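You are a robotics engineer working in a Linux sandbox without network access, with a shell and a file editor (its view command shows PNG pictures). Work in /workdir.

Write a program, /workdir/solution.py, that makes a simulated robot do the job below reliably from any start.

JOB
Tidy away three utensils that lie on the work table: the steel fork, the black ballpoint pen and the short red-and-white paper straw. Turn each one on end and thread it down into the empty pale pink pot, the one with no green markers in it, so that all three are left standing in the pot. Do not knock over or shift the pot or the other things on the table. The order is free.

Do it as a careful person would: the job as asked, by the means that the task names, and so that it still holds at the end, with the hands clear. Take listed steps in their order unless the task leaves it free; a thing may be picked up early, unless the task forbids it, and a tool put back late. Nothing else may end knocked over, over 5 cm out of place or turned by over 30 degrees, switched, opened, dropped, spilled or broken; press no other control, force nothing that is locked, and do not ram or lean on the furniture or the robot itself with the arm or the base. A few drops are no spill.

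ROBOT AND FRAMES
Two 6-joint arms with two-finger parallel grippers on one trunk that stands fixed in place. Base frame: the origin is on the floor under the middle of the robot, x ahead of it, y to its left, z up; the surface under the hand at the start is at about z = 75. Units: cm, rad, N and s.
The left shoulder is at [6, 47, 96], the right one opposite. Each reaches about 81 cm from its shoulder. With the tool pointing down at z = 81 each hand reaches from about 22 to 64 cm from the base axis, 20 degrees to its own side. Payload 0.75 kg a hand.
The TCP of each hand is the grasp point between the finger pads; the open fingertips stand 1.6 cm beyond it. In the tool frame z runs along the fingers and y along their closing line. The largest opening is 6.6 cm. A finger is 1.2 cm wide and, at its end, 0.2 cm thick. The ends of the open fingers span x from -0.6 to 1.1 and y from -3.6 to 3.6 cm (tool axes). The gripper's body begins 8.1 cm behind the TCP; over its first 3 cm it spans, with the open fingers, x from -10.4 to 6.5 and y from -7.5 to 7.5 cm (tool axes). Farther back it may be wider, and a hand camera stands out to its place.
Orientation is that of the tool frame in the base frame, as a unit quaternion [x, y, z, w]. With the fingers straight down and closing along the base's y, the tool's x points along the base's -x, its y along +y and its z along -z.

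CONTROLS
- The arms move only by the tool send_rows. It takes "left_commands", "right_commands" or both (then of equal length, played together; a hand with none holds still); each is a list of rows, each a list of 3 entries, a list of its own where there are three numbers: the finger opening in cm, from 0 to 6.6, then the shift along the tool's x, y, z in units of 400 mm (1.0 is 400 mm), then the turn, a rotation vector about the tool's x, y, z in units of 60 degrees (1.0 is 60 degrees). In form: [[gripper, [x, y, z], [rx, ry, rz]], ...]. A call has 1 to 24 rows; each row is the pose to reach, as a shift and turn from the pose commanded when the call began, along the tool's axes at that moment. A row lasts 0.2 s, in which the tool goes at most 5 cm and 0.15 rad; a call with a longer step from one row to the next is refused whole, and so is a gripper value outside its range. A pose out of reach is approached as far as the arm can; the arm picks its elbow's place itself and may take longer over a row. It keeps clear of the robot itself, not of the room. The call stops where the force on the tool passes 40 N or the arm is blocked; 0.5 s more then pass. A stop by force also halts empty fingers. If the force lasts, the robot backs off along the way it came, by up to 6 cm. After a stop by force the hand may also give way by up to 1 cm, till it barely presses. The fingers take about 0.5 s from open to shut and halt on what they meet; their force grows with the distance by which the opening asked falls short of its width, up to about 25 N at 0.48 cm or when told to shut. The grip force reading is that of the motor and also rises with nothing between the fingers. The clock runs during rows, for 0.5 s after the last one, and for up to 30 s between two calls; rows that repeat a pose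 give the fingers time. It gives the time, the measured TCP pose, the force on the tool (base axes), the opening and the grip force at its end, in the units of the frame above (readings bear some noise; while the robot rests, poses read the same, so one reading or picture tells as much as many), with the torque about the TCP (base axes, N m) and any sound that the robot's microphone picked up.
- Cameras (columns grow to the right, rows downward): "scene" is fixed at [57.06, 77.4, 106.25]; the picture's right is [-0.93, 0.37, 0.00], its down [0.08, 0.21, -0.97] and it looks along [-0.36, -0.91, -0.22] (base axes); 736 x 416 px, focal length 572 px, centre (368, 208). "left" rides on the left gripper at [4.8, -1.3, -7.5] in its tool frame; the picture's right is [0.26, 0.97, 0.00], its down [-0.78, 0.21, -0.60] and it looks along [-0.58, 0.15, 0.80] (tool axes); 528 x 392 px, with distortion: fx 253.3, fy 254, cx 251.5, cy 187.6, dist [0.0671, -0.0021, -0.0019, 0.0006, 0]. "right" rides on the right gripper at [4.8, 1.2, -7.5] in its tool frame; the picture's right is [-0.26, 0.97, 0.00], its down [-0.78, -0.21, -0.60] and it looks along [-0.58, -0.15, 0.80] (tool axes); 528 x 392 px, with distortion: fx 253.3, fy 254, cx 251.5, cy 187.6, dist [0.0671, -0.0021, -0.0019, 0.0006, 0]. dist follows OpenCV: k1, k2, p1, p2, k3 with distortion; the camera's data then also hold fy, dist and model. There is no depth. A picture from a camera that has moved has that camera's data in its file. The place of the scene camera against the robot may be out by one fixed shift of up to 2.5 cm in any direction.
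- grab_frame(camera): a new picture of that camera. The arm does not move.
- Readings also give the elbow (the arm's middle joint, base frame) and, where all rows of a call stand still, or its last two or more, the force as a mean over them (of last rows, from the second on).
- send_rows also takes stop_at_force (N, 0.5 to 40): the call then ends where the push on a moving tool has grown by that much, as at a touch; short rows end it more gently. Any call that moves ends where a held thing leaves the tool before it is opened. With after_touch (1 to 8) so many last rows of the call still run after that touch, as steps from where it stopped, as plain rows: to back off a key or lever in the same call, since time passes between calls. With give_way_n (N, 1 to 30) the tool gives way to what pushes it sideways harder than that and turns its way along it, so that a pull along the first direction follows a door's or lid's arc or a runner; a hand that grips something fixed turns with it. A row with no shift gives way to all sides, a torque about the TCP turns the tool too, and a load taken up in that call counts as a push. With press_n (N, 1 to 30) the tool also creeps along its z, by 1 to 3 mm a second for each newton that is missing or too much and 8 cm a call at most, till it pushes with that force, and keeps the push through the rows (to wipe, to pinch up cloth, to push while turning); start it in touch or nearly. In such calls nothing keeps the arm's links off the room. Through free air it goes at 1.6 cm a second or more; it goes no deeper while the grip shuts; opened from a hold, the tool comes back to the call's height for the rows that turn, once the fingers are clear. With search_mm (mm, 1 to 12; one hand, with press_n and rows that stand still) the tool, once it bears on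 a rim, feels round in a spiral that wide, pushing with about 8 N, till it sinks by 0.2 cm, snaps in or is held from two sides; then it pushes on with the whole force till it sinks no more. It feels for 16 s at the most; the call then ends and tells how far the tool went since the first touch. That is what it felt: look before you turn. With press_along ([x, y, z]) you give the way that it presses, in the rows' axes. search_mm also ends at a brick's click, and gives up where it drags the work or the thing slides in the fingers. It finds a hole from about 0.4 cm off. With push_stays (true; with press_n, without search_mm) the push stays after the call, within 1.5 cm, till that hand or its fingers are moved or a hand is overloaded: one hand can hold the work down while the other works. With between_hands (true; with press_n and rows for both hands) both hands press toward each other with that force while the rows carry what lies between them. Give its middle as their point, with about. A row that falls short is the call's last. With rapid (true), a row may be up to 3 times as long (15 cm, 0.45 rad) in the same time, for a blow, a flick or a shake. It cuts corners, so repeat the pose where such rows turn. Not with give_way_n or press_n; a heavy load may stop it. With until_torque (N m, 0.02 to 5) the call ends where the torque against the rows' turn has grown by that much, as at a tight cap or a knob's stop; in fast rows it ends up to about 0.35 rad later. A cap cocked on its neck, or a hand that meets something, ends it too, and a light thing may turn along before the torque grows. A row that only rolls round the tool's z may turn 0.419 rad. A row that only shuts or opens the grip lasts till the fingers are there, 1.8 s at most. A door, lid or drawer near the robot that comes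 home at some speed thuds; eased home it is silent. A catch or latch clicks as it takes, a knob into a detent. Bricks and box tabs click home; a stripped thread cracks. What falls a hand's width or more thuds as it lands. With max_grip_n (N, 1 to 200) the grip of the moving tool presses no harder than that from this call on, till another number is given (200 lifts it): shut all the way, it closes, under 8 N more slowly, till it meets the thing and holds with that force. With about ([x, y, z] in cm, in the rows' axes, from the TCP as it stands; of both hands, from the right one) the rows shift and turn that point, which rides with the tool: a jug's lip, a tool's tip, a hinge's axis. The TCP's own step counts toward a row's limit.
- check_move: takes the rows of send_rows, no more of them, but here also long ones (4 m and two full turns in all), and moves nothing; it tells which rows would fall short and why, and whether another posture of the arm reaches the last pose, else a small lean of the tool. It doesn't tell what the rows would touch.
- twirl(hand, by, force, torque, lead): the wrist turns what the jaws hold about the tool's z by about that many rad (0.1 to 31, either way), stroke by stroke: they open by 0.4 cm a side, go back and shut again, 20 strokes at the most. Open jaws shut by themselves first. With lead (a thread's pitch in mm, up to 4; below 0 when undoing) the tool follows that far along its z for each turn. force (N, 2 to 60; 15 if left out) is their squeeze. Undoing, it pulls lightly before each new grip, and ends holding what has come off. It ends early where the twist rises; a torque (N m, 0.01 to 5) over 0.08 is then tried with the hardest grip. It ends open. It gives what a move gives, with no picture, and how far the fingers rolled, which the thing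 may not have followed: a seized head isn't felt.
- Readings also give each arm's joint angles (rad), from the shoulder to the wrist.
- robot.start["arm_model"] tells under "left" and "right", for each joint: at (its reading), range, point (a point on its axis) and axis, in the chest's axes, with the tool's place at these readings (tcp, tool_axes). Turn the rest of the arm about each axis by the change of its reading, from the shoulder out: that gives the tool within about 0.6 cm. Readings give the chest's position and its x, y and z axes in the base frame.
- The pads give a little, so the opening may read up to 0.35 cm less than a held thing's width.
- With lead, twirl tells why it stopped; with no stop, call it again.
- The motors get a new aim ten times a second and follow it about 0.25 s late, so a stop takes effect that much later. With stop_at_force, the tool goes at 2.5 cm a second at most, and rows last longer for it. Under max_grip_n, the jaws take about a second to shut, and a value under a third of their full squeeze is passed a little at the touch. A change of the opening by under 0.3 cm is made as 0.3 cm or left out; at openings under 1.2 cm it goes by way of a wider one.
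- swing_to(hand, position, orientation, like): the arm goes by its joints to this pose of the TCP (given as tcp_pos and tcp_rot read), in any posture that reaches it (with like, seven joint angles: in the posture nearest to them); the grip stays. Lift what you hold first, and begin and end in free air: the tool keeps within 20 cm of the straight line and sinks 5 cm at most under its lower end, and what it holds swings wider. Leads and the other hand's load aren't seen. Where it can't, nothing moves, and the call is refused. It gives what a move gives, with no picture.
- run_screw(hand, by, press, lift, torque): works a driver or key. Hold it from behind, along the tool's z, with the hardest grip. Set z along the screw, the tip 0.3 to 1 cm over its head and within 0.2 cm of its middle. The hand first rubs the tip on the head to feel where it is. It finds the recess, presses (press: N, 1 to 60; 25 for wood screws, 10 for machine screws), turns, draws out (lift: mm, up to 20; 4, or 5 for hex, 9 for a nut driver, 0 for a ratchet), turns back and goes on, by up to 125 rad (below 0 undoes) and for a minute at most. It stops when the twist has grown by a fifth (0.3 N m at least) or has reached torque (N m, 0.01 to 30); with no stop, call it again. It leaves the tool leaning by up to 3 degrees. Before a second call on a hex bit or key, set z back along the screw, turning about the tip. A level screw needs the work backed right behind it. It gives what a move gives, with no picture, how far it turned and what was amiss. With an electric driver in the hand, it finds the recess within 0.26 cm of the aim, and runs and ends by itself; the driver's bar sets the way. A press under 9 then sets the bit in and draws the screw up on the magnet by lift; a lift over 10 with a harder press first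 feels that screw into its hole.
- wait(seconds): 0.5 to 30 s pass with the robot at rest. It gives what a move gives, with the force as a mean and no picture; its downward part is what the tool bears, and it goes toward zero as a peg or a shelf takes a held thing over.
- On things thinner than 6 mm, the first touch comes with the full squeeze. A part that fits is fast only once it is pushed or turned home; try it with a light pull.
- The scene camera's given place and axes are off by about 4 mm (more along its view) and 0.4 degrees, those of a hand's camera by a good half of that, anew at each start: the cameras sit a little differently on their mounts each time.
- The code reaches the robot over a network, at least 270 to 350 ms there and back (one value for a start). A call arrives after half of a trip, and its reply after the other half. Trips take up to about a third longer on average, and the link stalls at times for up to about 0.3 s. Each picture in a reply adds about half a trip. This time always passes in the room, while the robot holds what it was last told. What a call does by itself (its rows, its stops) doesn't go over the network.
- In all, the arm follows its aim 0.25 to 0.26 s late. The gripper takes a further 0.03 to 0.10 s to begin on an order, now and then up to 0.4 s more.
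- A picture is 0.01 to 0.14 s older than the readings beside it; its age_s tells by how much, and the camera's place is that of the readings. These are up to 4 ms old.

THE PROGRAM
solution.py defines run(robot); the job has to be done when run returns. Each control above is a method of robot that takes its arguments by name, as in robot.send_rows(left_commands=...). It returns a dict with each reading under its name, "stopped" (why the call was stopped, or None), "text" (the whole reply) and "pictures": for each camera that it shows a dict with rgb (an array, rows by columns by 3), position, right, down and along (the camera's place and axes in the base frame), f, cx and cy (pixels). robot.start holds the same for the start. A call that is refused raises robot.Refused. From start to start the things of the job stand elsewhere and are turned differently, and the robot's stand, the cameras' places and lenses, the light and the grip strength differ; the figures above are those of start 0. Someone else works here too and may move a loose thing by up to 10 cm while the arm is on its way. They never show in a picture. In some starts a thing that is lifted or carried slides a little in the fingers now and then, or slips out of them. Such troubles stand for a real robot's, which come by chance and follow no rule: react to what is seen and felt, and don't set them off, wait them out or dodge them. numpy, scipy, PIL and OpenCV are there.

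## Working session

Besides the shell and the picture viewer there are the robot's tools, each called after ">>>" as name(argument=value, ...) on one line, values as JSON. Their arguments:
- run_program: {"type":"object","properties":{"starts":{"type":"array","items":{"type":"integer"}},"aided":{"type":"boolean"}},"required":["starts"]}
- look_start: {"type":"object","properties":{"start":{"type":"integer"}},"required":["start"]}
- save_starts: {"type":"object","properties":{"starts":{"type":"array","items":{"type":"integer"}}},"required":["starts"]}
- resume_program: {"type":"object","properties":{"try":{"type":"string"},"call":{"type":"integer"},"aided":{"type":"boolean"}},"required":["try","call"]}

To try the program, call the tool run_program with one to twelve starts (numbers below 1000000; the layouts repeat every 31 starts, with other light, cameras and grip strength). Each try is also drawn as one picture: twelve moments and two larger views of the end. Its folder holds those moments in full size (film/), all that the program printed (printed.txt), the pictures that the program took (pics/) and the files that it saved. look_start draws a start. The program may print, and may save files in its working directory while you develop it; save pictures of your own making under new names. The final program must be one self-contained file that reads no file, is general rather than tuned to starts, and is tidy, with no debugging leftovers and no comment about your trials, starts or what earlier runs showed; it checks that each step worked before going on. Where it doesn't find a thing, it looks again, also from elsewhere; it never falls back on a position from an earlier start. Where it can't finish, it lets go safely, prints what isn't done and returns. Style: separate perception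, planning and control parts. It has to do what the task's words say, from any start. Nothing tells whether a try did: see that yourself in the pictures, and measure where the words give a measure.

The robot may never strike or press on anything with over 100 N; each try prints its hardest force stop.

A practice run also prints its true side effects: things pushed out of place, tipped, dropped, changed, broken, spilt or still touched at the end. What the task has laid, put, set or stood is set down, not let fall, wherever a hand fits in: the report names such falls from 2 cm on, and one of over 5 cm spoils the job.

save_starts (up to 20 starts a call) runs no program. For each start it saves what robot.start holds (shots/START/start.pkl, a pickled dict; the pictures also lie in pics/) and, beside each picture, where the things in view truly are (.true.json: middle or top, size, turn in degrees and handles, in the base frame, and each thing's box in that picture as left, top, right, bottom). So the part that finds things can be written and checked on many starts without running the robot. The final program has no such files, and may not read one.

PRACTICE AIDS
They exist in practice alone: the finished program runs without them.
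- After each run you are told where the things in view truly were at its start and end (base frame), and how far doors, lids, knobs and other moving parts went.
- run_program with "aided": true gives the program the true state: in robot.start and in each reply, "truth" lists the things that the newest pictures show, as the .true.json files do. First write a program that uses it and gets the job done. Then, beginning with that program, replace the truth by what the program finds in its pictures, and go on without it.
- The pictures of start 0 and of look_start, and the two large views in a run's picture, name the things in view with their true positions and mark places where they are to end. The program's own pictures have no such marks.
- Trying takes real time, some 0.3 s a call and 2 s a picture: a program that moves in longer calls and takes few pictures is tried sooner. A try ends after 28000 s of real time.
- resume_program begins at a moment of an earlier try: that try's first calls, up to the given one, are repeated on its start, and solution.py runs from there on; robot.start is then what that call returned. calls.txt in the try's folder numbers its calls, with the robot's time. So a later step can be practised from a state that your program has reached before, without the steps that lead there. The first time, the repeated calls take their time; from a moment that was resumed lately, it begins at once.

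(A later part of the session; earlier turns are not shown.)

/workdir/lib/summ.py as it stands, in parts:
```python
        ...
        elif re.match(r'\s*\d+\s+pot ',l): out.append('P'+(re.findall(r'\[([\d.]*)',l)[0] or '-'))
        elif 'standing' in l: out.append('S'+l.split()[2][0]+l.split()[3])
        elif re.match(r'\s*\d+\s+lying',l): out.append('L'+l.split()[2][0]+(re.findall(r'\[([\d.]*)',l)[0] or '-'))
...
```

>>> run_program(starts=[93,94,95,97,98,99], aided=true)

```text
start 93: the program ran to its end; ended at 538 s after 271 calls; force stops 0; side effects: none; picture: runs/023_start93/film.png
truly, at the start (base frame, cm): fork middle [45.1, -8.5, 75.8], turned 0.0 degrees; pot top [28.2, 10.5, 75.7], turned 129.0 degrees; ballpoint pen middle [26.6, 24.7, 75.4], turned 39.0 degrees; paper straw middle [54.4, 9.0, 75.6], turned 28.0 degrees; metal sheet middle [57.9, -63.8, 75.1], turned -93.0 degrees; pen pot middle [28.2, 10.5, 79.4], turned 129.0 degrees; candle jar middle [63.9, -55.1, 79.8], turned -20.0 degrees; used glove middle [54.1, 24.8, 76.4]; scent menu middle [57.0, 24.7, 75.1], turned -88.0 degrees; metal sheet middle [58.3, 17.4, 75.0], turned -89.0 degrees; instruction card middle [58.5, 11.3, 75.2], turned -90.0 degrees; scent menu middle [59.0, 12.0, 75.1], turned -91.0 degrees; scent strip middle [68.3, -44.9, 78.3], turned -120.0 degrees; scent strip middle [73.0, -79.9, 75.0], turned 21.0 degrees; scent strip middle [71.2, -45.2, 77.9], turned -100.0 degrees; scent strip middle [72.4, -84.0, 75.0], turned 8.0 degrees
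truly, at the end (base frame, cm): fork middle [30.8, 10.9, 83.0], turned -180.0 degrees; pot top [28.2, 10.5, 75.7], turned 129.0 degrees; ballpoint pen middle [29.8, 9.5, 82.4], turned -1.0 degrees; paper straw middle [28.5, 8.7, 80.4], turned -180.0 degrees
truly, parts that move: dial turns from 0 (shut) to 355 (open) degrees: 0 at the start, 0 to 0 on the way, 0 at the end; spray button slides from 0 (shut) to 4 (open) mm: -0 at the start, -0 to -0 on the way, -0 at the end
straw: forced drop
pen: forced drop
fork: forced drop
fork: forced drop
fork: it seems to have been moved
All three stand in the pot.

start 94: the program ran to its end; ended at 501 s after 229 calls; force stops 0; side effects: none; picture: runs/023_start94/film.png
truly, at the start (base frame, cm): fork middle [45.1, -3.5, 75.8], turned 0.0 degrees; pot top [34.0, 10.4, 75.7], turned 180.0 degrees; ballpoint pen middle [30.9, 38.4, 75.4], turned -63.0 degrees; paper straw middle [58.0, 12.3, 75.6], turned 174.0 degrees; used glove middle [54.1, 29.8, 76.4]; pen pot middle [34.0, 10.4, 79.4], turned 180.0 degrees; scent menu middle [57.0, 29.7, 75.1], turned -88.0 degrees; metal sheet middle [58.3, 22.4, 75.0], turned -89.0 degrees; instruction card middle [58.5, 16.3, 75.2], turned -90.0 degrees; scent menu middle [59.0, 17.0, 75.1], turned -91.0 degrees; ink pad middle [51.0, 57.5, 75.8], turned -90.0 degrees; record card middle [54.8, 1.4, 75.1], turned -88.0 degrees; mixing glass middle [74.1, 29.6, 83.2], turned -90.0 degrees; scent strip middle [68.2, 14.1, 75.2], turned 95.0 degrees
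truly, at the end (base frame, cm): fork middle [36.3, 11.0, 83.0], turned -165.0 degrees; pot top [34.0, 10.4, 75.7], turned 180.0 degrees; ballpoint pen middle [33.0, 9.2, 84.2], turned 112.0 degrees; paper straw middle [35.6, 9.0, 80.8], turned -48.0 degrees; rubber stamp middle [44.5, 68.5, 78.9], turned -90.0 degrees; ink pad middle [51.0, 57.5, 75.8], turned -90.0 degrees; dial middle [47.0, 77.5, 79.8], turned to 0.0 degrees (shut 0.0, open 355.0); metal sheet middle [57.9, -58.8, 75.1], turned -93.0 degrees; used glove middle [54.2, 29.8, 76.4]; kitchen timer middle [47.0, 77.5, 76.7], turned -90.0 degrees; candle jar middle [63.9, -50.1, 79.8], turned -20.0 degrees
truly, parts that move: dial turns from 0 (shut) to 355 (open) degrees: 0 at the start, 0 to 0 on the way, 0 at the end; spray button slides from 0 (shut) to 4 (open) mm: -0 at the start, -0 to -0 on the way, -0 at the end
straw: forced drop
pen: forced drop
fork: forced drop
fork: forced drop
fork: it seems to have been moved
All three stand in the pot.

start 95: the program ran to its end; ended at 397 s after 196 calls; force stops 0; side effects: none; picture: runs/023_start95/film.png
truly, at the start (base frame, cm): fork middle [45.1, -8.5, 75.8], turned 0.0 degrees; pot top [27.0, 16.5, 75.7], turned 3.0 degrees; ballpoint pen middle [34.1, 39.7, 75.4], turned -61.0 degrees; paper straw middle [57.0, 15.8, 75.6], turned 16.0 degrees; metal sheet middle [57.9, -63.8, 75.1], turned -93.0 degrees; candle jar middle [63.9, -55.1, 79.8], turned -20.0 degrees; ink pad middle [51.0, 52.5, 75.8], turned -90.0 degrees; used glove middle [54.1, 24.8, 76.4]; scent strip middle [68.3, -44.9, 78.3], turned -120.0 degrees; rubber stamp middle [44.5, 63.5, 78.9], turned -90.0 degrees; scent strip middle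 [71.2, -45.3, 77.9], turned -100.0 degrees; scent menu middle [57.0, 24.7, 75.1], turned -88.0 degrees; pen pot middle [27.0, 16.5, 79.4], turned 3.0 degrees; scent strip middle [72.5, -45.5, 78.0], turned -97.0 degrees; dish with the black cherry strip middle [71.8, -41.1, 76.5], turned -90.0 degrees; dial middle [47.0, 72.5, 79.8], turned to 0.0 degrees (shut 0.0, open 355.0)
truly, at the end (base frame, cm): fork middle [26.4, 18.8, 83.1], turned -83.0 degrees; pot top [26.9, 16.5, 75.7], turned 2.0 degrees; ballpoint pen middle [28.8, 16.8, 82.3], turned 162.0 degrees; paper straw middle [28.4, 15.7, 80.6], turned 168.0 degrees; rubber stamp middle [44.5, 63.5, 78.9], turned -90.0 degrees; ink pad middle [51.0, 52.5, 75.8], turned -90.0 degrees; dial middle [47.0, 72.5, 79.8], turned to 0.0 degrees (shut 0.0, open 355.0); kitchen timer middle [47.0, 72.5, 76.7], turned -90.0 degrees; pen pot middle [26.9, 16.5, 79.4], turned 2.0 degrees; gift card middle [56.0, 64.5, 75.0], turned -86.0 degrees
truly, parts that move: dial turns from 0 (shut) to 355 (open) degrees: 0 at the start, 0 to 0 on the way, 0 at the end; spray button slides from 0 (shut) to 4 (open) mm: -0 at the start, -0 to -0 on the way, -0 at the end
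straw: forced drop
pen: forced drop
fork: forced drop
All three stand in the pot.

start 97: the program ran to its end; ended at 648 s after 291 calls; force stops 0; side effects: fork was dropped, not set down; picture: runs/023_start97/film.png
truly, at the start (base frame, cm): fork middle [45.1, -8.5, 75.8], turned 0.0 degrees; pot top [28.4, 0.6, 75.7], turned 109.0 degrees; ballpoint pen middle [35.6, 34.3, 75.4], turned 178.0 degrees; paper straw middle [60.4, 12.4, 75.6], turned 64.0 degrees; used glove middle [54.1, 24.8, 76.4]; scent menu middle [57.0, 24.7, 75.1], turned -88.0 degrees; pen pot middle [28.4, 0.6, 79.4], turned 109.0 degrees; metal sheet middle [58.3, 17.4, 75.0], turned -89.0 degrees; ink pad middle [51.0, 52.5, 75.8], turned -90.0 degrees; scent menu middle [59.0, 12.0, 75.1], turned -91.0 degrees; instruction card middle [58.5, 11.3, 75.2], turned -90.0 degrees; mixing glass middle [74.1, 24.6, 83.2], turned -90.0 degrees; rubber stamp middle [44.5, 63.5, 78.9], turned -90.0 degrees; putty lump middle [74.4, 42.2, 75.9], turned 16.0 degrees; putty lump middle [73.4, 44.5, 75.8], turned -34.0 degrees; portion cup middle [74.3, 43.5, 76.3], turned -90.0 degrees
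truly, at the end (base frame, cm): fork middle [31.4, 3.2, 82.9], turned -157.0 degrees; pot top [29.2, 1.9, 75.7], turned 112.0 degrees; ballpoint pen middle [31.1, 1.8, 82.4], turned 32.0 degrees; paper straw middle [30.6, 0.5, 80.4], turned -142.0 degrees
truly, parts that move: dial turns from 0 (shut) to 355 (open) degrees: 0 at the start, 0 to 0 on the way, 0 at the end; spray button slides from 0 (shut) to 4 (open) mm: -0 at the start, -0 to -0 on the way, -0 at the end
straw: forced drop
pen: forced drop
fork: forced drop
fork: it was not found where a hand can take it
fork: forced drop
All three stand in the pot.

start 98: the program ran to its end; ended at 549 s after 270 calls; force stops 1, the hardest at 49 N; side effects: fork was dropped, not set down; picture: runs/023_start98/film.png
truly, at the start (base frame, cm): fork middle [45.1, -3.5, 75.8], turned 0.0 degrees; pot top [37.9, 14.2, 75.7], turned 69.0 degrees; ballpoint pen middle [35.0, 41.1, 75.4], turned 9.0 degrees; paper straw middle [55.9, 16.1, 75.6], turned -165.0 degrees; pen pot middle [37.9, 14.2, 79.4], turned 69.0 degrees; ink pad middle [51.0, 57.5, 75.8], turned -90.0 degrees; used glove middle [54.1, 29.8, 76.4]; record card middle [54.8, 1.4, 75.1], turned -88.0 degrees; scent menu middle [57.0, 29.7, 75.1], turned -88.0 degrees; rubber stamp middle [44.5, 68.5, 78.9], turned -90.0 degrees; metal sheet middle [58.3, 22.4, 75.0], turned -89.0 degrees; gift card middle [56.0, 69.5, 75.0], turned -86.0 degrees; jigger middle [67.3, -0.3, 79.3], turned -90.0 degrees; dial middle [47.0, 77.5, 79.8], turned to 0.0 degrees (shut 0.0, open 355.0); instruction card middle [58.5, 16.3, 75.2], turned -90.0 degrees; spray button middle [67.5, -24.4, 85.4], slid to -0.0 (shut 0.0, open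 0.4)
truly, at the end (base frame, cm): fork middle [40.2, 14.9, 83.2], turned -176.0 degrees; pot top [37.9, 14.2, 75.7], turned 70.0 degrees; ballpoint pen middle [39.4, 13.4, 82.4], turned -4.0 degrees; paper straw middle [38.5, 14.2, 80.2], turned 177.0 degrees; ink pad middle [51.0, 57.5, 75.8], turned -90.0 degrees; rubber stamp middle [44.5, 68.5, 78.9], turned -90.0 degrees; dial middle [47.0, 77.5, 79.8], turned to 0.0 degrees (shut 0.0, open 355.0); metal sheet middle [57.9, -58.8, 75.1], turned -93.0 degrees; kitchen timer middle [47.0, 77.5, 76.7], turned -90.0 degrees; used glove middle [54.4, 28.8, 76.4]; candle jar middle [63.9, -50.1, 79.8], turned -20.0 degrees
truly, parts that move: dial turns from 0 (shut) to 355 (open) degrees: 0 at the start, 0 to 0 on the way, 0 at the end; spray button slides from 0 (shut) to 4 (open) mm: -0 at the start, -0 to -0 on the way, -0 at the end
straw: forced drop
pen: the left arm was stopped: stopped in row 2 (left hand): the force on the tool passed its limit at 49 N (the readings are from after the stop); the commanded pose is now the measured one
pen: forced drop
fork: forced drop
fork: forced drop
fork: it seems to have been moved
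All three stand in the pot.

start 99: the program ran to its end; ended at 567 s after 267 calls; force stops 1, the hardest at 40 N; side effects: none; picture: runs/023_start99/film.png
truly, at the start (base frame, cm): fork middle [45.1, -18.5, 75.8], turned 0.0 degrees; pot top [24.7, -3.8, 75.7], turned -131.0 degrees; ballpoint pen middle [26.8, 10.2, 75.4], turned 145.0 degrees; paper straw middle [53.1, -0.9, 75.6], turned -46.0 degrees; pen pot middle [24.7, -3.8, 79.4], turned -131.0 degrees; used glove middle [54.1, 14.8, 76.4]; record card middle [54.8, -13.6, 75.1], turned -88.0 degrees; scent menu middle [57.0, 14.7, 75.1], turned -88.0 degrees; metal sheet middle [58.3, 7.4, 75.0], turned -89.0 degrees; instruction card middle [58.5, 1.3, 75.2], turned -90.0 degrees; scent menu middle [59.0, 2.0, 75.1], turned -91.0 degrees; spray button middle [67.5, -39.4, 85.4], slid to -0.0 (shut 0.0, open 0.4); jigger middle [67.3, -15.2, 79.3], turned -90.0 degrees; ink pad middle [51.0, 42.5, 75.8], turned -90.0 degrees; spray head middle [67.5, -39.4, 80.1], turned -50.0 degrees; spray bottle middle [67.5, -39.4, 79.0], turned -50.0 degrees
truly, at the end (base frame, cm): fork middle [26.0, -0.5, 83.0], turned -122.0 degrees; pot top [25.0, -2.9, 75.7], turned -129.0 degrees; ballpoint pen middle [26.9, -2.4, 82.4], turned -132.0 degrees; paper straw middle [25.8, -1.5, 80.6], turned 28.0 degrees
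truly, parts that move: spray button slides from 0 (shut) to 4 (open) mm: -0 at the start, -0 to -0 on the way, -0 at the end; dial turns from 0 (shut) to 355 (open) degrees: 0 at the start, 0 to 0 on the way, 0 at the end; kitchen scale tare button slides from 0 (shut) to 2 (open) mm: -0 at the start, -0 to -0 on the way, -0 at the end
straw: forced drop
straw: the right arm was stopped: stopped in row 2 (right hand): the force on the tool passed its limit at 40 N (the readings are from after the stop); the commanded pose is now the measured one
backing off: the right arm was stopped: stopped in row 8 (right hand): the held thing left the tool; the commanded pose is now the measured one
pen: forced drop
fork: forced drop
fork: the right arm was stopped: stopped in row 5 (right hand): the held thing left the tool; the commanded pose is now the measured one
fork: forced drop
All three stand in the pot.
```

```bash
cd /workdir; sed -i "s/elif 'standing' in l: out.append('S'+l.split()\[2\]\[0\]+l.split()\[3\])/elif 'standing' in l: out.append('S'+l.split()[2][0]+l.split()[3])/" lib/summ.py; python lib/summ.py 023 | cut -c1-700
```

```text
== 023_start93 layout 0 | straw: forced drop / pen: forced drop / fork: forced drop / fork: forced drop / fork: it seems to have been moved / All three stand in the pot.
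   Ls0.96 Lp0.96 Lf0.68 P0.99 P1. Ls1.04 
    40 grasp straw left lean 40 cost 2.6 p0.77 z0.14 g0.68 t2/-0(-0.5) << 57 STOPPED forced drop [55.07 4.11 87.06]>> t0/7(-11.7) Ls1.1 
    64 grasp straw left lean 35 cost 0.5 p0.96 z0. g0.66 t3/-1(-0.7) t59/60(+0.0) P0.97 ins39 t73/74(+0.0) P0.99 Ss0.90 P0.96 Ss0.91 Lp0.87 
    94 grasp pen left lean 40 cost 1.2 p0.94 z0.08 g0.68 t1/0(-0.6) <<111 STOPPED forced drop [19.37 19.62 86.28]>> t30/16(-11.4) Lp1. 
   118 grasp pen left lean 40 cost 1.2 p0.98 z0. g0.73 t47/0(-0.6) t73/65(+0.1) P1. ins40 t83/80(+0.2) P0.96 Ss0.95 Sp1.00 P0.94 Ss0.96 Sp1.00 Lf0.85 
   147 grasp fork right lean 40 cost 9.2 p0.82 z-0.21 <<162 MOVED record card [54.8, -3.6, 75.1] [54.8, -3.2, 75.1]>> g0.72 t0/4(-0.1) <<165 STOPPED forced drop [53.73 -6.82 86.61]>> t0/4(-12.0) Lf0.83 Lu0.84 Le0.58 Le0.65 
   172 grasp fork (0, 1) left lean 35 cost 6.5 p0.67 z-0.03 g2.44 t0/2(-0.1) <<191 STOPPED forced drop [ 27.35 -12.4 88.41]>> t0/48(-13.3) Lf0.98 Lu0.98 Le0.69 Le0.74 Lf0.97 Lu0.97 Le0.66 Le0.69 
   202 grasp fork (0, 1) left lean 10 cost 16.4 p0.97 z-0.16 g0.96 t0/0(+0.0) <<218 lay [36.98 22.71 76.82]>> z0.01 t0/-0(-0.2) Lf0.97 Lu0.98 Le0.67 Le0.65 
   233 grasp fork (0, 1) left lean 35 cost 4.0 p0.57 Lf0.98 Lu0.98 Le0.58 Le0.65 
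   242 grasp fork left lean 40 cost 7.5 z-0.04 g0.81 t0/4(-0.4) t65/69(-0.1) P0.93 ins35 t75/80(+0.0) P0.92 Sp0.92 Ss0.93 Sf0.79 P0.88 Sp0.92 Ss0.93 Sf0.78
== 023_start94 layout 1 | straw: forced drop / pen: forced drop / fork: forced drop / fork: forced drop / fork: it seems to have been moved / All three stand in the pot.
   Ls0.85 Lp0.84 Lf0.77 P0.93 P0.99 Ls1.01 
    40 grasp straw left lean 35 cost 3.6 p1.05 z0.19 g0.68 t0/-1(-0.4) t61/60(-0.5) P0.98 ins39 << 60 STOPPED forced drop [34.87 10.08 86.69]>> t80/74(-11.0) Ls- P0.95 Ss1.09 P0.96 Ss1.09 Lp0.94 
    73 grasp pen left lean 35 cost 1.6 p0.89 z-0. g0.66 t2/2(-0.4) << 92 STOPPED forced drop [32.55 6.05 90.33]>> t30/51(-6.6) Lp0.62 Lp0.5 Lp0.59 P0.86 Ss1.06 Sp1.00 P0.9 Ss1.05 Sp1.00 Lf0.88 
   111 grasp fork left lean 35 cost 9.1 p0.78 z0.05 g0.75 t0/5(-0.2) <<128 STOPPED forced drop [36.79 -4.01 88.8 ]>> t0/55(-13.9) Lf0.94 Lu0.89 Le0.57 Le0.63 Lf0.89 Lu0.86 Le0.62 Le0.72 
   139 grasp fork right lean 40 cost 19.7 p0.65 z-0.08 g1.1 t0/5(-0.2) <<156 lay [ 36.26 -13.65 76.87]>> z-0.02 t0/5(-0.3) Lf0.92 Lu0.92 Le0.4 Le0.38 
   175 grasp fork left lean 35 cost 7.4 p0.76 z-0.22 g0.82 t2/4(-0.5) t60/64(-0.2) P0.89 ins40 <<196 STOPPED forced drop [33.81 11.05 87.16]>> t123/80(-11.9) Lf0.54 Lu0.58 Le0.7 Le0.65 Lf0.64 Lu0.71 Le0.7 Le0.69 Lf0.6 Lu0.63 Le0.45 Le0.46 
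   209 grasp fork (0, 1) left lean 20 cost 17.9 p0.22 Lf0.64 Lu0.65 Le0.53 Le0.61 Lf0.56 Lu0.59 Le0.62 Le0.67 Lf0.39 Lu0.37 Le0.5 Le0.49 P0.84 Ss1.02 Sp1.00 Sf0.31 P0.9 Ss1.07 Sp1.00 Sf0.72
== 023_start95 layout 2 | straw: forced drop / pen: forced drop / fork: forced drop / All three stand in the pot.
   Ls0.97 Lp0.99 Lf0.73 P1. P0.97 Ls1.05 
    40 grasp straw left lean 40 cost 3.5 p0.86 z0.14 g0.67 t0/-1(-0.4) << 56 STOPPED forced drop [56.28 9.99 87.08]>> t45/7(-12.0) Ls0.97 
    63 grasp straw left lean 40 cost 1.2 p0.84 z0.05 g0.67 t45/-1(-0.6) t73/65(-0.3) P0.94 ins40 t84/80(-0.1) P0.97 Ss0.81 P0.94 Ss0.81 Lp0.94 
    96 grasp pen left lean 40 cost 0.9 p0.91 z-0.04 g0.67 t0/1(-0.3) <<115 STOPPED forced drop [38.57 21.05 86.07]>> t30/41(-11.2) Lp1. 
   123 grasp pen left lean 40 cost 1.8 p1.00 z-0.07 g0.76 t35/0(-0.6) t70/65(-0.2) P0.98 ins40 t81/80(-0.2) P0.95 Ss0.85 Sp1.00 P0.89 Ss0.85 Sp1.00 Lf0.89 
   152 grasp fork right lean 30 cost 10.4 p0.86 z-0.36 <<168 MOVED record card [54.8, -3.6, 75.1] [54.8, -3.3, 75.1]>> g0.78 t1/5(-0.1) t55/60(+0.0) P0.97 ins45 <<173 STOPPED forced drop [25.42 16.96 85.12]>> t74/80(-2.9) Lf0.45 Lu0.49 Le0.62 Le0.55 Lf0.39 Lu0.37 Le0.55 Le0.55 Lf0.55 Lu0.54 Le0.64 Le0.65 P0.93 Ss0.94 Sp1.00 Sf0.26 P0.92 Ss0.94 Sp1.00 Sf0.51 P0.85 Ss0.94 Sp1.00 Sf0.51 P0.87 Ss0.97 Sp1.00 Sf0.67
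== 023_start97 layout 4 | straw: forced drop / pen: forced drop / fork: forced drop / fork: it was not found where a hand can take it / fork: forced drop / All three stand in the pot.
   Ls0.97 Lp0.99 Lf0.77 P0.94 P1. Ls1.04 
    40 grasp straw left lean 35 cost 13.4 p1.00 z-0.01 << 56 MOVED paper straw [60.6, 12.2, 75.6] [63.6, 11.5, 75.6] 63.0 103.0>> g0.68 t91/-1(-0.1) << 59 STOPPED forced drop [43.33 -3.62 86.25]>> t89/25(-11.3) Ls1.07 
    67 grasp straw right lean 35 cost 2.9 p0.98 z-0.18 g0.7 t91/-1(-0.4) t90/60(-0.2) P0.95 ins39 t90/74(-0.2) P1. Ss1.09 P0.97 Ss1.09 Lp1. 
   103 grasp pen left lean 35 cost 2.9 p0.89 z-0.32 g0.68 t1/-1(-0.4) <<124 STOPPED forced drop [27.36 -0.01 86.49]>> t72/57(-11.0) Lp0.42 Lp0.78 Lp- P0.94 Ss0.98 Sp0.57 P0.97 Ss1.05 Sp0.98 Lf0.88 
   144 grasp fork right lean 40 cost 6.8 p0.84 z-0.18 <<161 MOVED record card [54.8, -3.6, 75.1] [54.8, -3.0, 75.1]>> g0.78 t0/4(-0.1) t65/70(-0.1) P0.95 ins35 <<167 STOPPED forced drop [22.43 4.91 90.79]>> t0/71(-15.9) Lf0.48 Lu0.44 Le0.64 Le0.6 Lf0.53 Lu0.54 Le- Le0.38 Lf0.98 Lu0.95 Le0.65 Le0.58 P0.93 Sp0.69 Ss0.99 Sf0.44 P0.96 Sp0.98 Ss1.04 Sf0.44 P0.95 Sp0.98 Ss1.04 Sf0.53 P0.95 Sp0.98 Ss1.17 Sf0.58 Lf0.74 Lu0.76 Le0.6 Le0.63 P0.57 P0.94 Lf0.98 Lu0.97 Le0.53 Le0.51 
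   232 grasp fork left lean 30 cost 12.0 p0.94 z-0.19 g0.78 t0/5(+0.0) <<250 STOPPED forced drop [21.65 -6.33 91.02]>> t0/60(-16.0) Lf0.98 Lu0.92 Le0.52 Le0.5 Lf0.98 Lu0.94 Le0.48 Le0.56 
   261 grasp fork right lean 40 cost 49.8 p1.00 z-0.15 <<276 MOVED pen pot [28.4, 0.6, 79.4] [29.2, 1.9, 79.4]>> g0.76 t1/5(-0.2) t65/70(+0.0) P0.96 ins35 t76/80(+0.1) P0.9 Sp0.80 Ss1.07 Sf0.60 P0.94 Sp0.80 Ss1.07 Sf0.67
== 023_start98 layout 5 | straw: forced drop / pen: the left arm was stopped: stopped in row 2 (left hand): the force on the tool passed its limit at 49 N (the readings are from after the stop); the commanded pose is now the measured one / pen: forced drop / fork: forced drop / fork: forced drop / fork: it seems to have been moved / All three stand in the pot.
   Ls0.95 Lp1. Lf0.75 P0.72 P1. Ls1.07 
    40 grasp straw left lean 15 cost 10.1 p1.01 << 51 MOVED instruction card [58.5, 16.3, 75.2] [58.8, 16.2, 75.2]>> z-0.05 << 52 MOVED instruction card [58.8, 16.2, 75.2] [59.0, 15.2, 75.2]>> << 52 MOVED used glove [54.3, 29.7, 76.4] [54.3, 29.0, 76.4]>> g0.66 t1/-1(-0.5) << 56 STOPPED forced drop [29.96 7.92 86.21]>> t180/40(-11.4) Ls0.87 
    64 grasp straw left lean 30 cost 1.4 p0.95 z0.11 g0.69 t180/0(-0.4) t125/55(-0.3) P0.92 ins44 t105/74(-0.2) P0.98 Ss1.16 P0.89 Ss1.17 Lp0.94 
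    95 grasp pen left lean 30 cost 2.8 p0.87 <<110 send_rows STOPPED stopped in row 2 (left hand): the force on the tool passed its limit at 49 N (the readings are from after the stop); the commanded pose is now the measured one>> Lp0.94 
   114 grasp pen left lean 30 cost 2.8 p0.87 z-0.15 g0.66 t9/-1(-0.6) t57/55(-0.6) P0.94 ins44 <<136 STOPPED forced drop [35.61 11.39 87.6 ]>> t152/67(-12.8) Lp0.79 Lp0.95 
   145 grasp pen left lean 40 cost 3.3 p1.00 z0.11 g0.75 t157/-1(-0.8) t112/65(-0.7) P0.93 ins34 t104/74(-0.6) P0.94 Ss1.12 Sp0.99 P0.84 Ss1.12 Sp1.00 Lf0.9 
   176 grasp fork left lean 40 cost 5.8 p0.82 z-0.08 <<190 MOVED record card [54.8, 1.4, 75.1] [54.8, 1.1, 75.0]>> g0.75 t0/5(-0.2) <<194 STOPPED forced drop [33.1 5.18 91.39]>> t1/70(-16.5) Lf0.75 Lu0.74 Le0.61 Le0.63 Lf0.79 Lu0.78 Le0.6 Le0.6 
   207 grasp fork left lean 25 cost 18.3 p0.91 z-0.09 g0.81 t1/4(-0.3) <<220 STOPPED forced drop [31.57 5.02 91.27]>> t174/54(-17.7) Lf0.66 Lu0.6 Le0.55 Le0.52 Lf0.89 Lu0.88 Le0.64 Le0.64 
   231 grasp fork right lean 40 cost 21.8 p0.54 Lf0.87 Lu0.9 Le0.64 Le0.65 
   240 grasp fork (0, 1) left lean 30 cost 16.8 z-0.01 g2.43 t174/2(-1.4) t119/57(-0.9) P0.89 ins48 t97/80(-0.2) P0.95 Ss1.13 Sp0.60 Sf0.77 P0.85 Ss1.13 Sp0.60 Sf0.77
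== 023_start99 layout 6 | straw: forced drop / straw: the right arm was stopped: stopped in row 2 (right hand): the force on the tool passed its limit at 40 N (the readings are from after the stop); the commanded pose is now the measured one / backing off: the right arm was stopped: stopped in row 8 (right hand): the held thing left the tool; the commanded pose is now the measured one / pen: forced drop / fork: forced drop / fork: the right arm was stopped: stopped in row 5 (right hand): the held thing left the tool; the commanded pose is now the measured one / fork: forced drop / All three stand in the pot.
   Ls0.85 Lp0.98 Lf0.89 P0.78 P1. Ls0.96 
    40 grasp straw left lean 35 cost 3.5 p0.85 z-0.05 g0.69 t30/-1(-0.4) << 60 STOPPED forced drop [17.33 -7.71 86.54]>> t45/60(-12.2) Ls0.71 Ls0.81 
    71 grasp straw right lean 35 cost 4.5 p0.89 z-0.23 << 86 MOVED paper straw [25.0, -9.1, 75.4] [25.5, -7.7, 75.7] 170.0 153.0>> << 86 MOVED pen pot [24.7, -3.8, 79.4] [25.0, -2.9, 79.4]>> << 86 send_rows STOPPED stopped in row 2 (right hand): the force on the tool passed its limit at 40 N (the readings are from after the stop); the commanded pose is now the measured one>> << 87 MOVED paper straw [25.5, -7.7, 75.7] [26.1, -8.6, 75.4] 153.0 -2.0>> << 87 send_rows STOPPED stopped in row 8 (right hand): the held thing left the tool; the commanded pose is now the measured one>> t45/-1(-10.3) Ls0.89 
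    93 grasp straw right lean 40 cost 2.8 p0.98 z-0.26 <<107 MOVED paper straw [26.1, -8.6, 75.4] [26.1, -7.4, 75.4] -2.0 -14.0>> g0.67 t45/1(-0.4) t74/65(-0.6) P0.93 ins34 t81/74(-0.6) P0.99 Ss1.02 P0.99 Ss1.02 Lp1. 
   127 grasp pen left lean 40 cost 6.1 p1.00 z-0.07 g0.67 t1/-0(-0.7) <<142 STOPPED forced drop [19.16 10.85 88.35]>> t30/6(-13.5) Lp1. 
   149 grasp pen left lean 40 cost 3.9 p1.00 z0.01 g0.74 t3/-0(-0.9) t65/65(-0.7) P0.98 ins40 t80/80(-0.6) P0.94 Ss1.05 Sp1.00 P0.93 Ss1.05 Sp1.00 Lf0.87 
   178 grasp fork right lean 40 cost 7.0 p0.82 z-0.1 <<193 MOVED record card [54.8, -13.6, 75.1] [54.8, -13.3, 75.1]>> g0.78 t1/5(-0.3) <<196 STOPPED forced drop [39.17 4.32 89.36]>> t175/42(-15.5) Lf0.7 Lu0.82 Le0.68 Le0.71 Lf0.84 Lu0.88 Le0.72 Le0.72 
   207 grasp fork (0, 1) right lean 20 cost 18.4 p0.88 z-0.28 <<221 MOVED fork [40.7, -5.3, 75.3] [42.7, -3.9, 75.3] 38.0 38.0>> <<221 MOVED instruction card [58.6, 1.1, 75.2] [59.6, 1.3, 75.2]>> g0.62 t176/0(-1.1) <<223 lay [ 32.65 -19.1 76.89]>> <<224 send_rows STOPPED stopped in row 5 (right hand): the held thing left the tool; the commanded pose is now the measured one>> t0/3(-8.6) Lf0.9 Lu0.9 Le0.53 Le0.53 Lf0.93 Lu0.92 Le0.65 Le0.62 
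   232 grasp fork right lean 20 cost 14.4 p0.73 z-0.21 g0.76 t1/5(+0.0) t44/49(+0.1) P0.97 ins55 <<251 STOPPED forced drop [23.93 -1.65 84.96]>> t75/80(-3.0) Lf0.69 Lu0.66 Le0.42 Le0.44 Lf0.36 Lu0.43 Le- Le0.37 P0.91 Ss1.06 Sp1.00 Sf0.90 P0.87 Ss1.06 Sp1.00 Sf0.90
```

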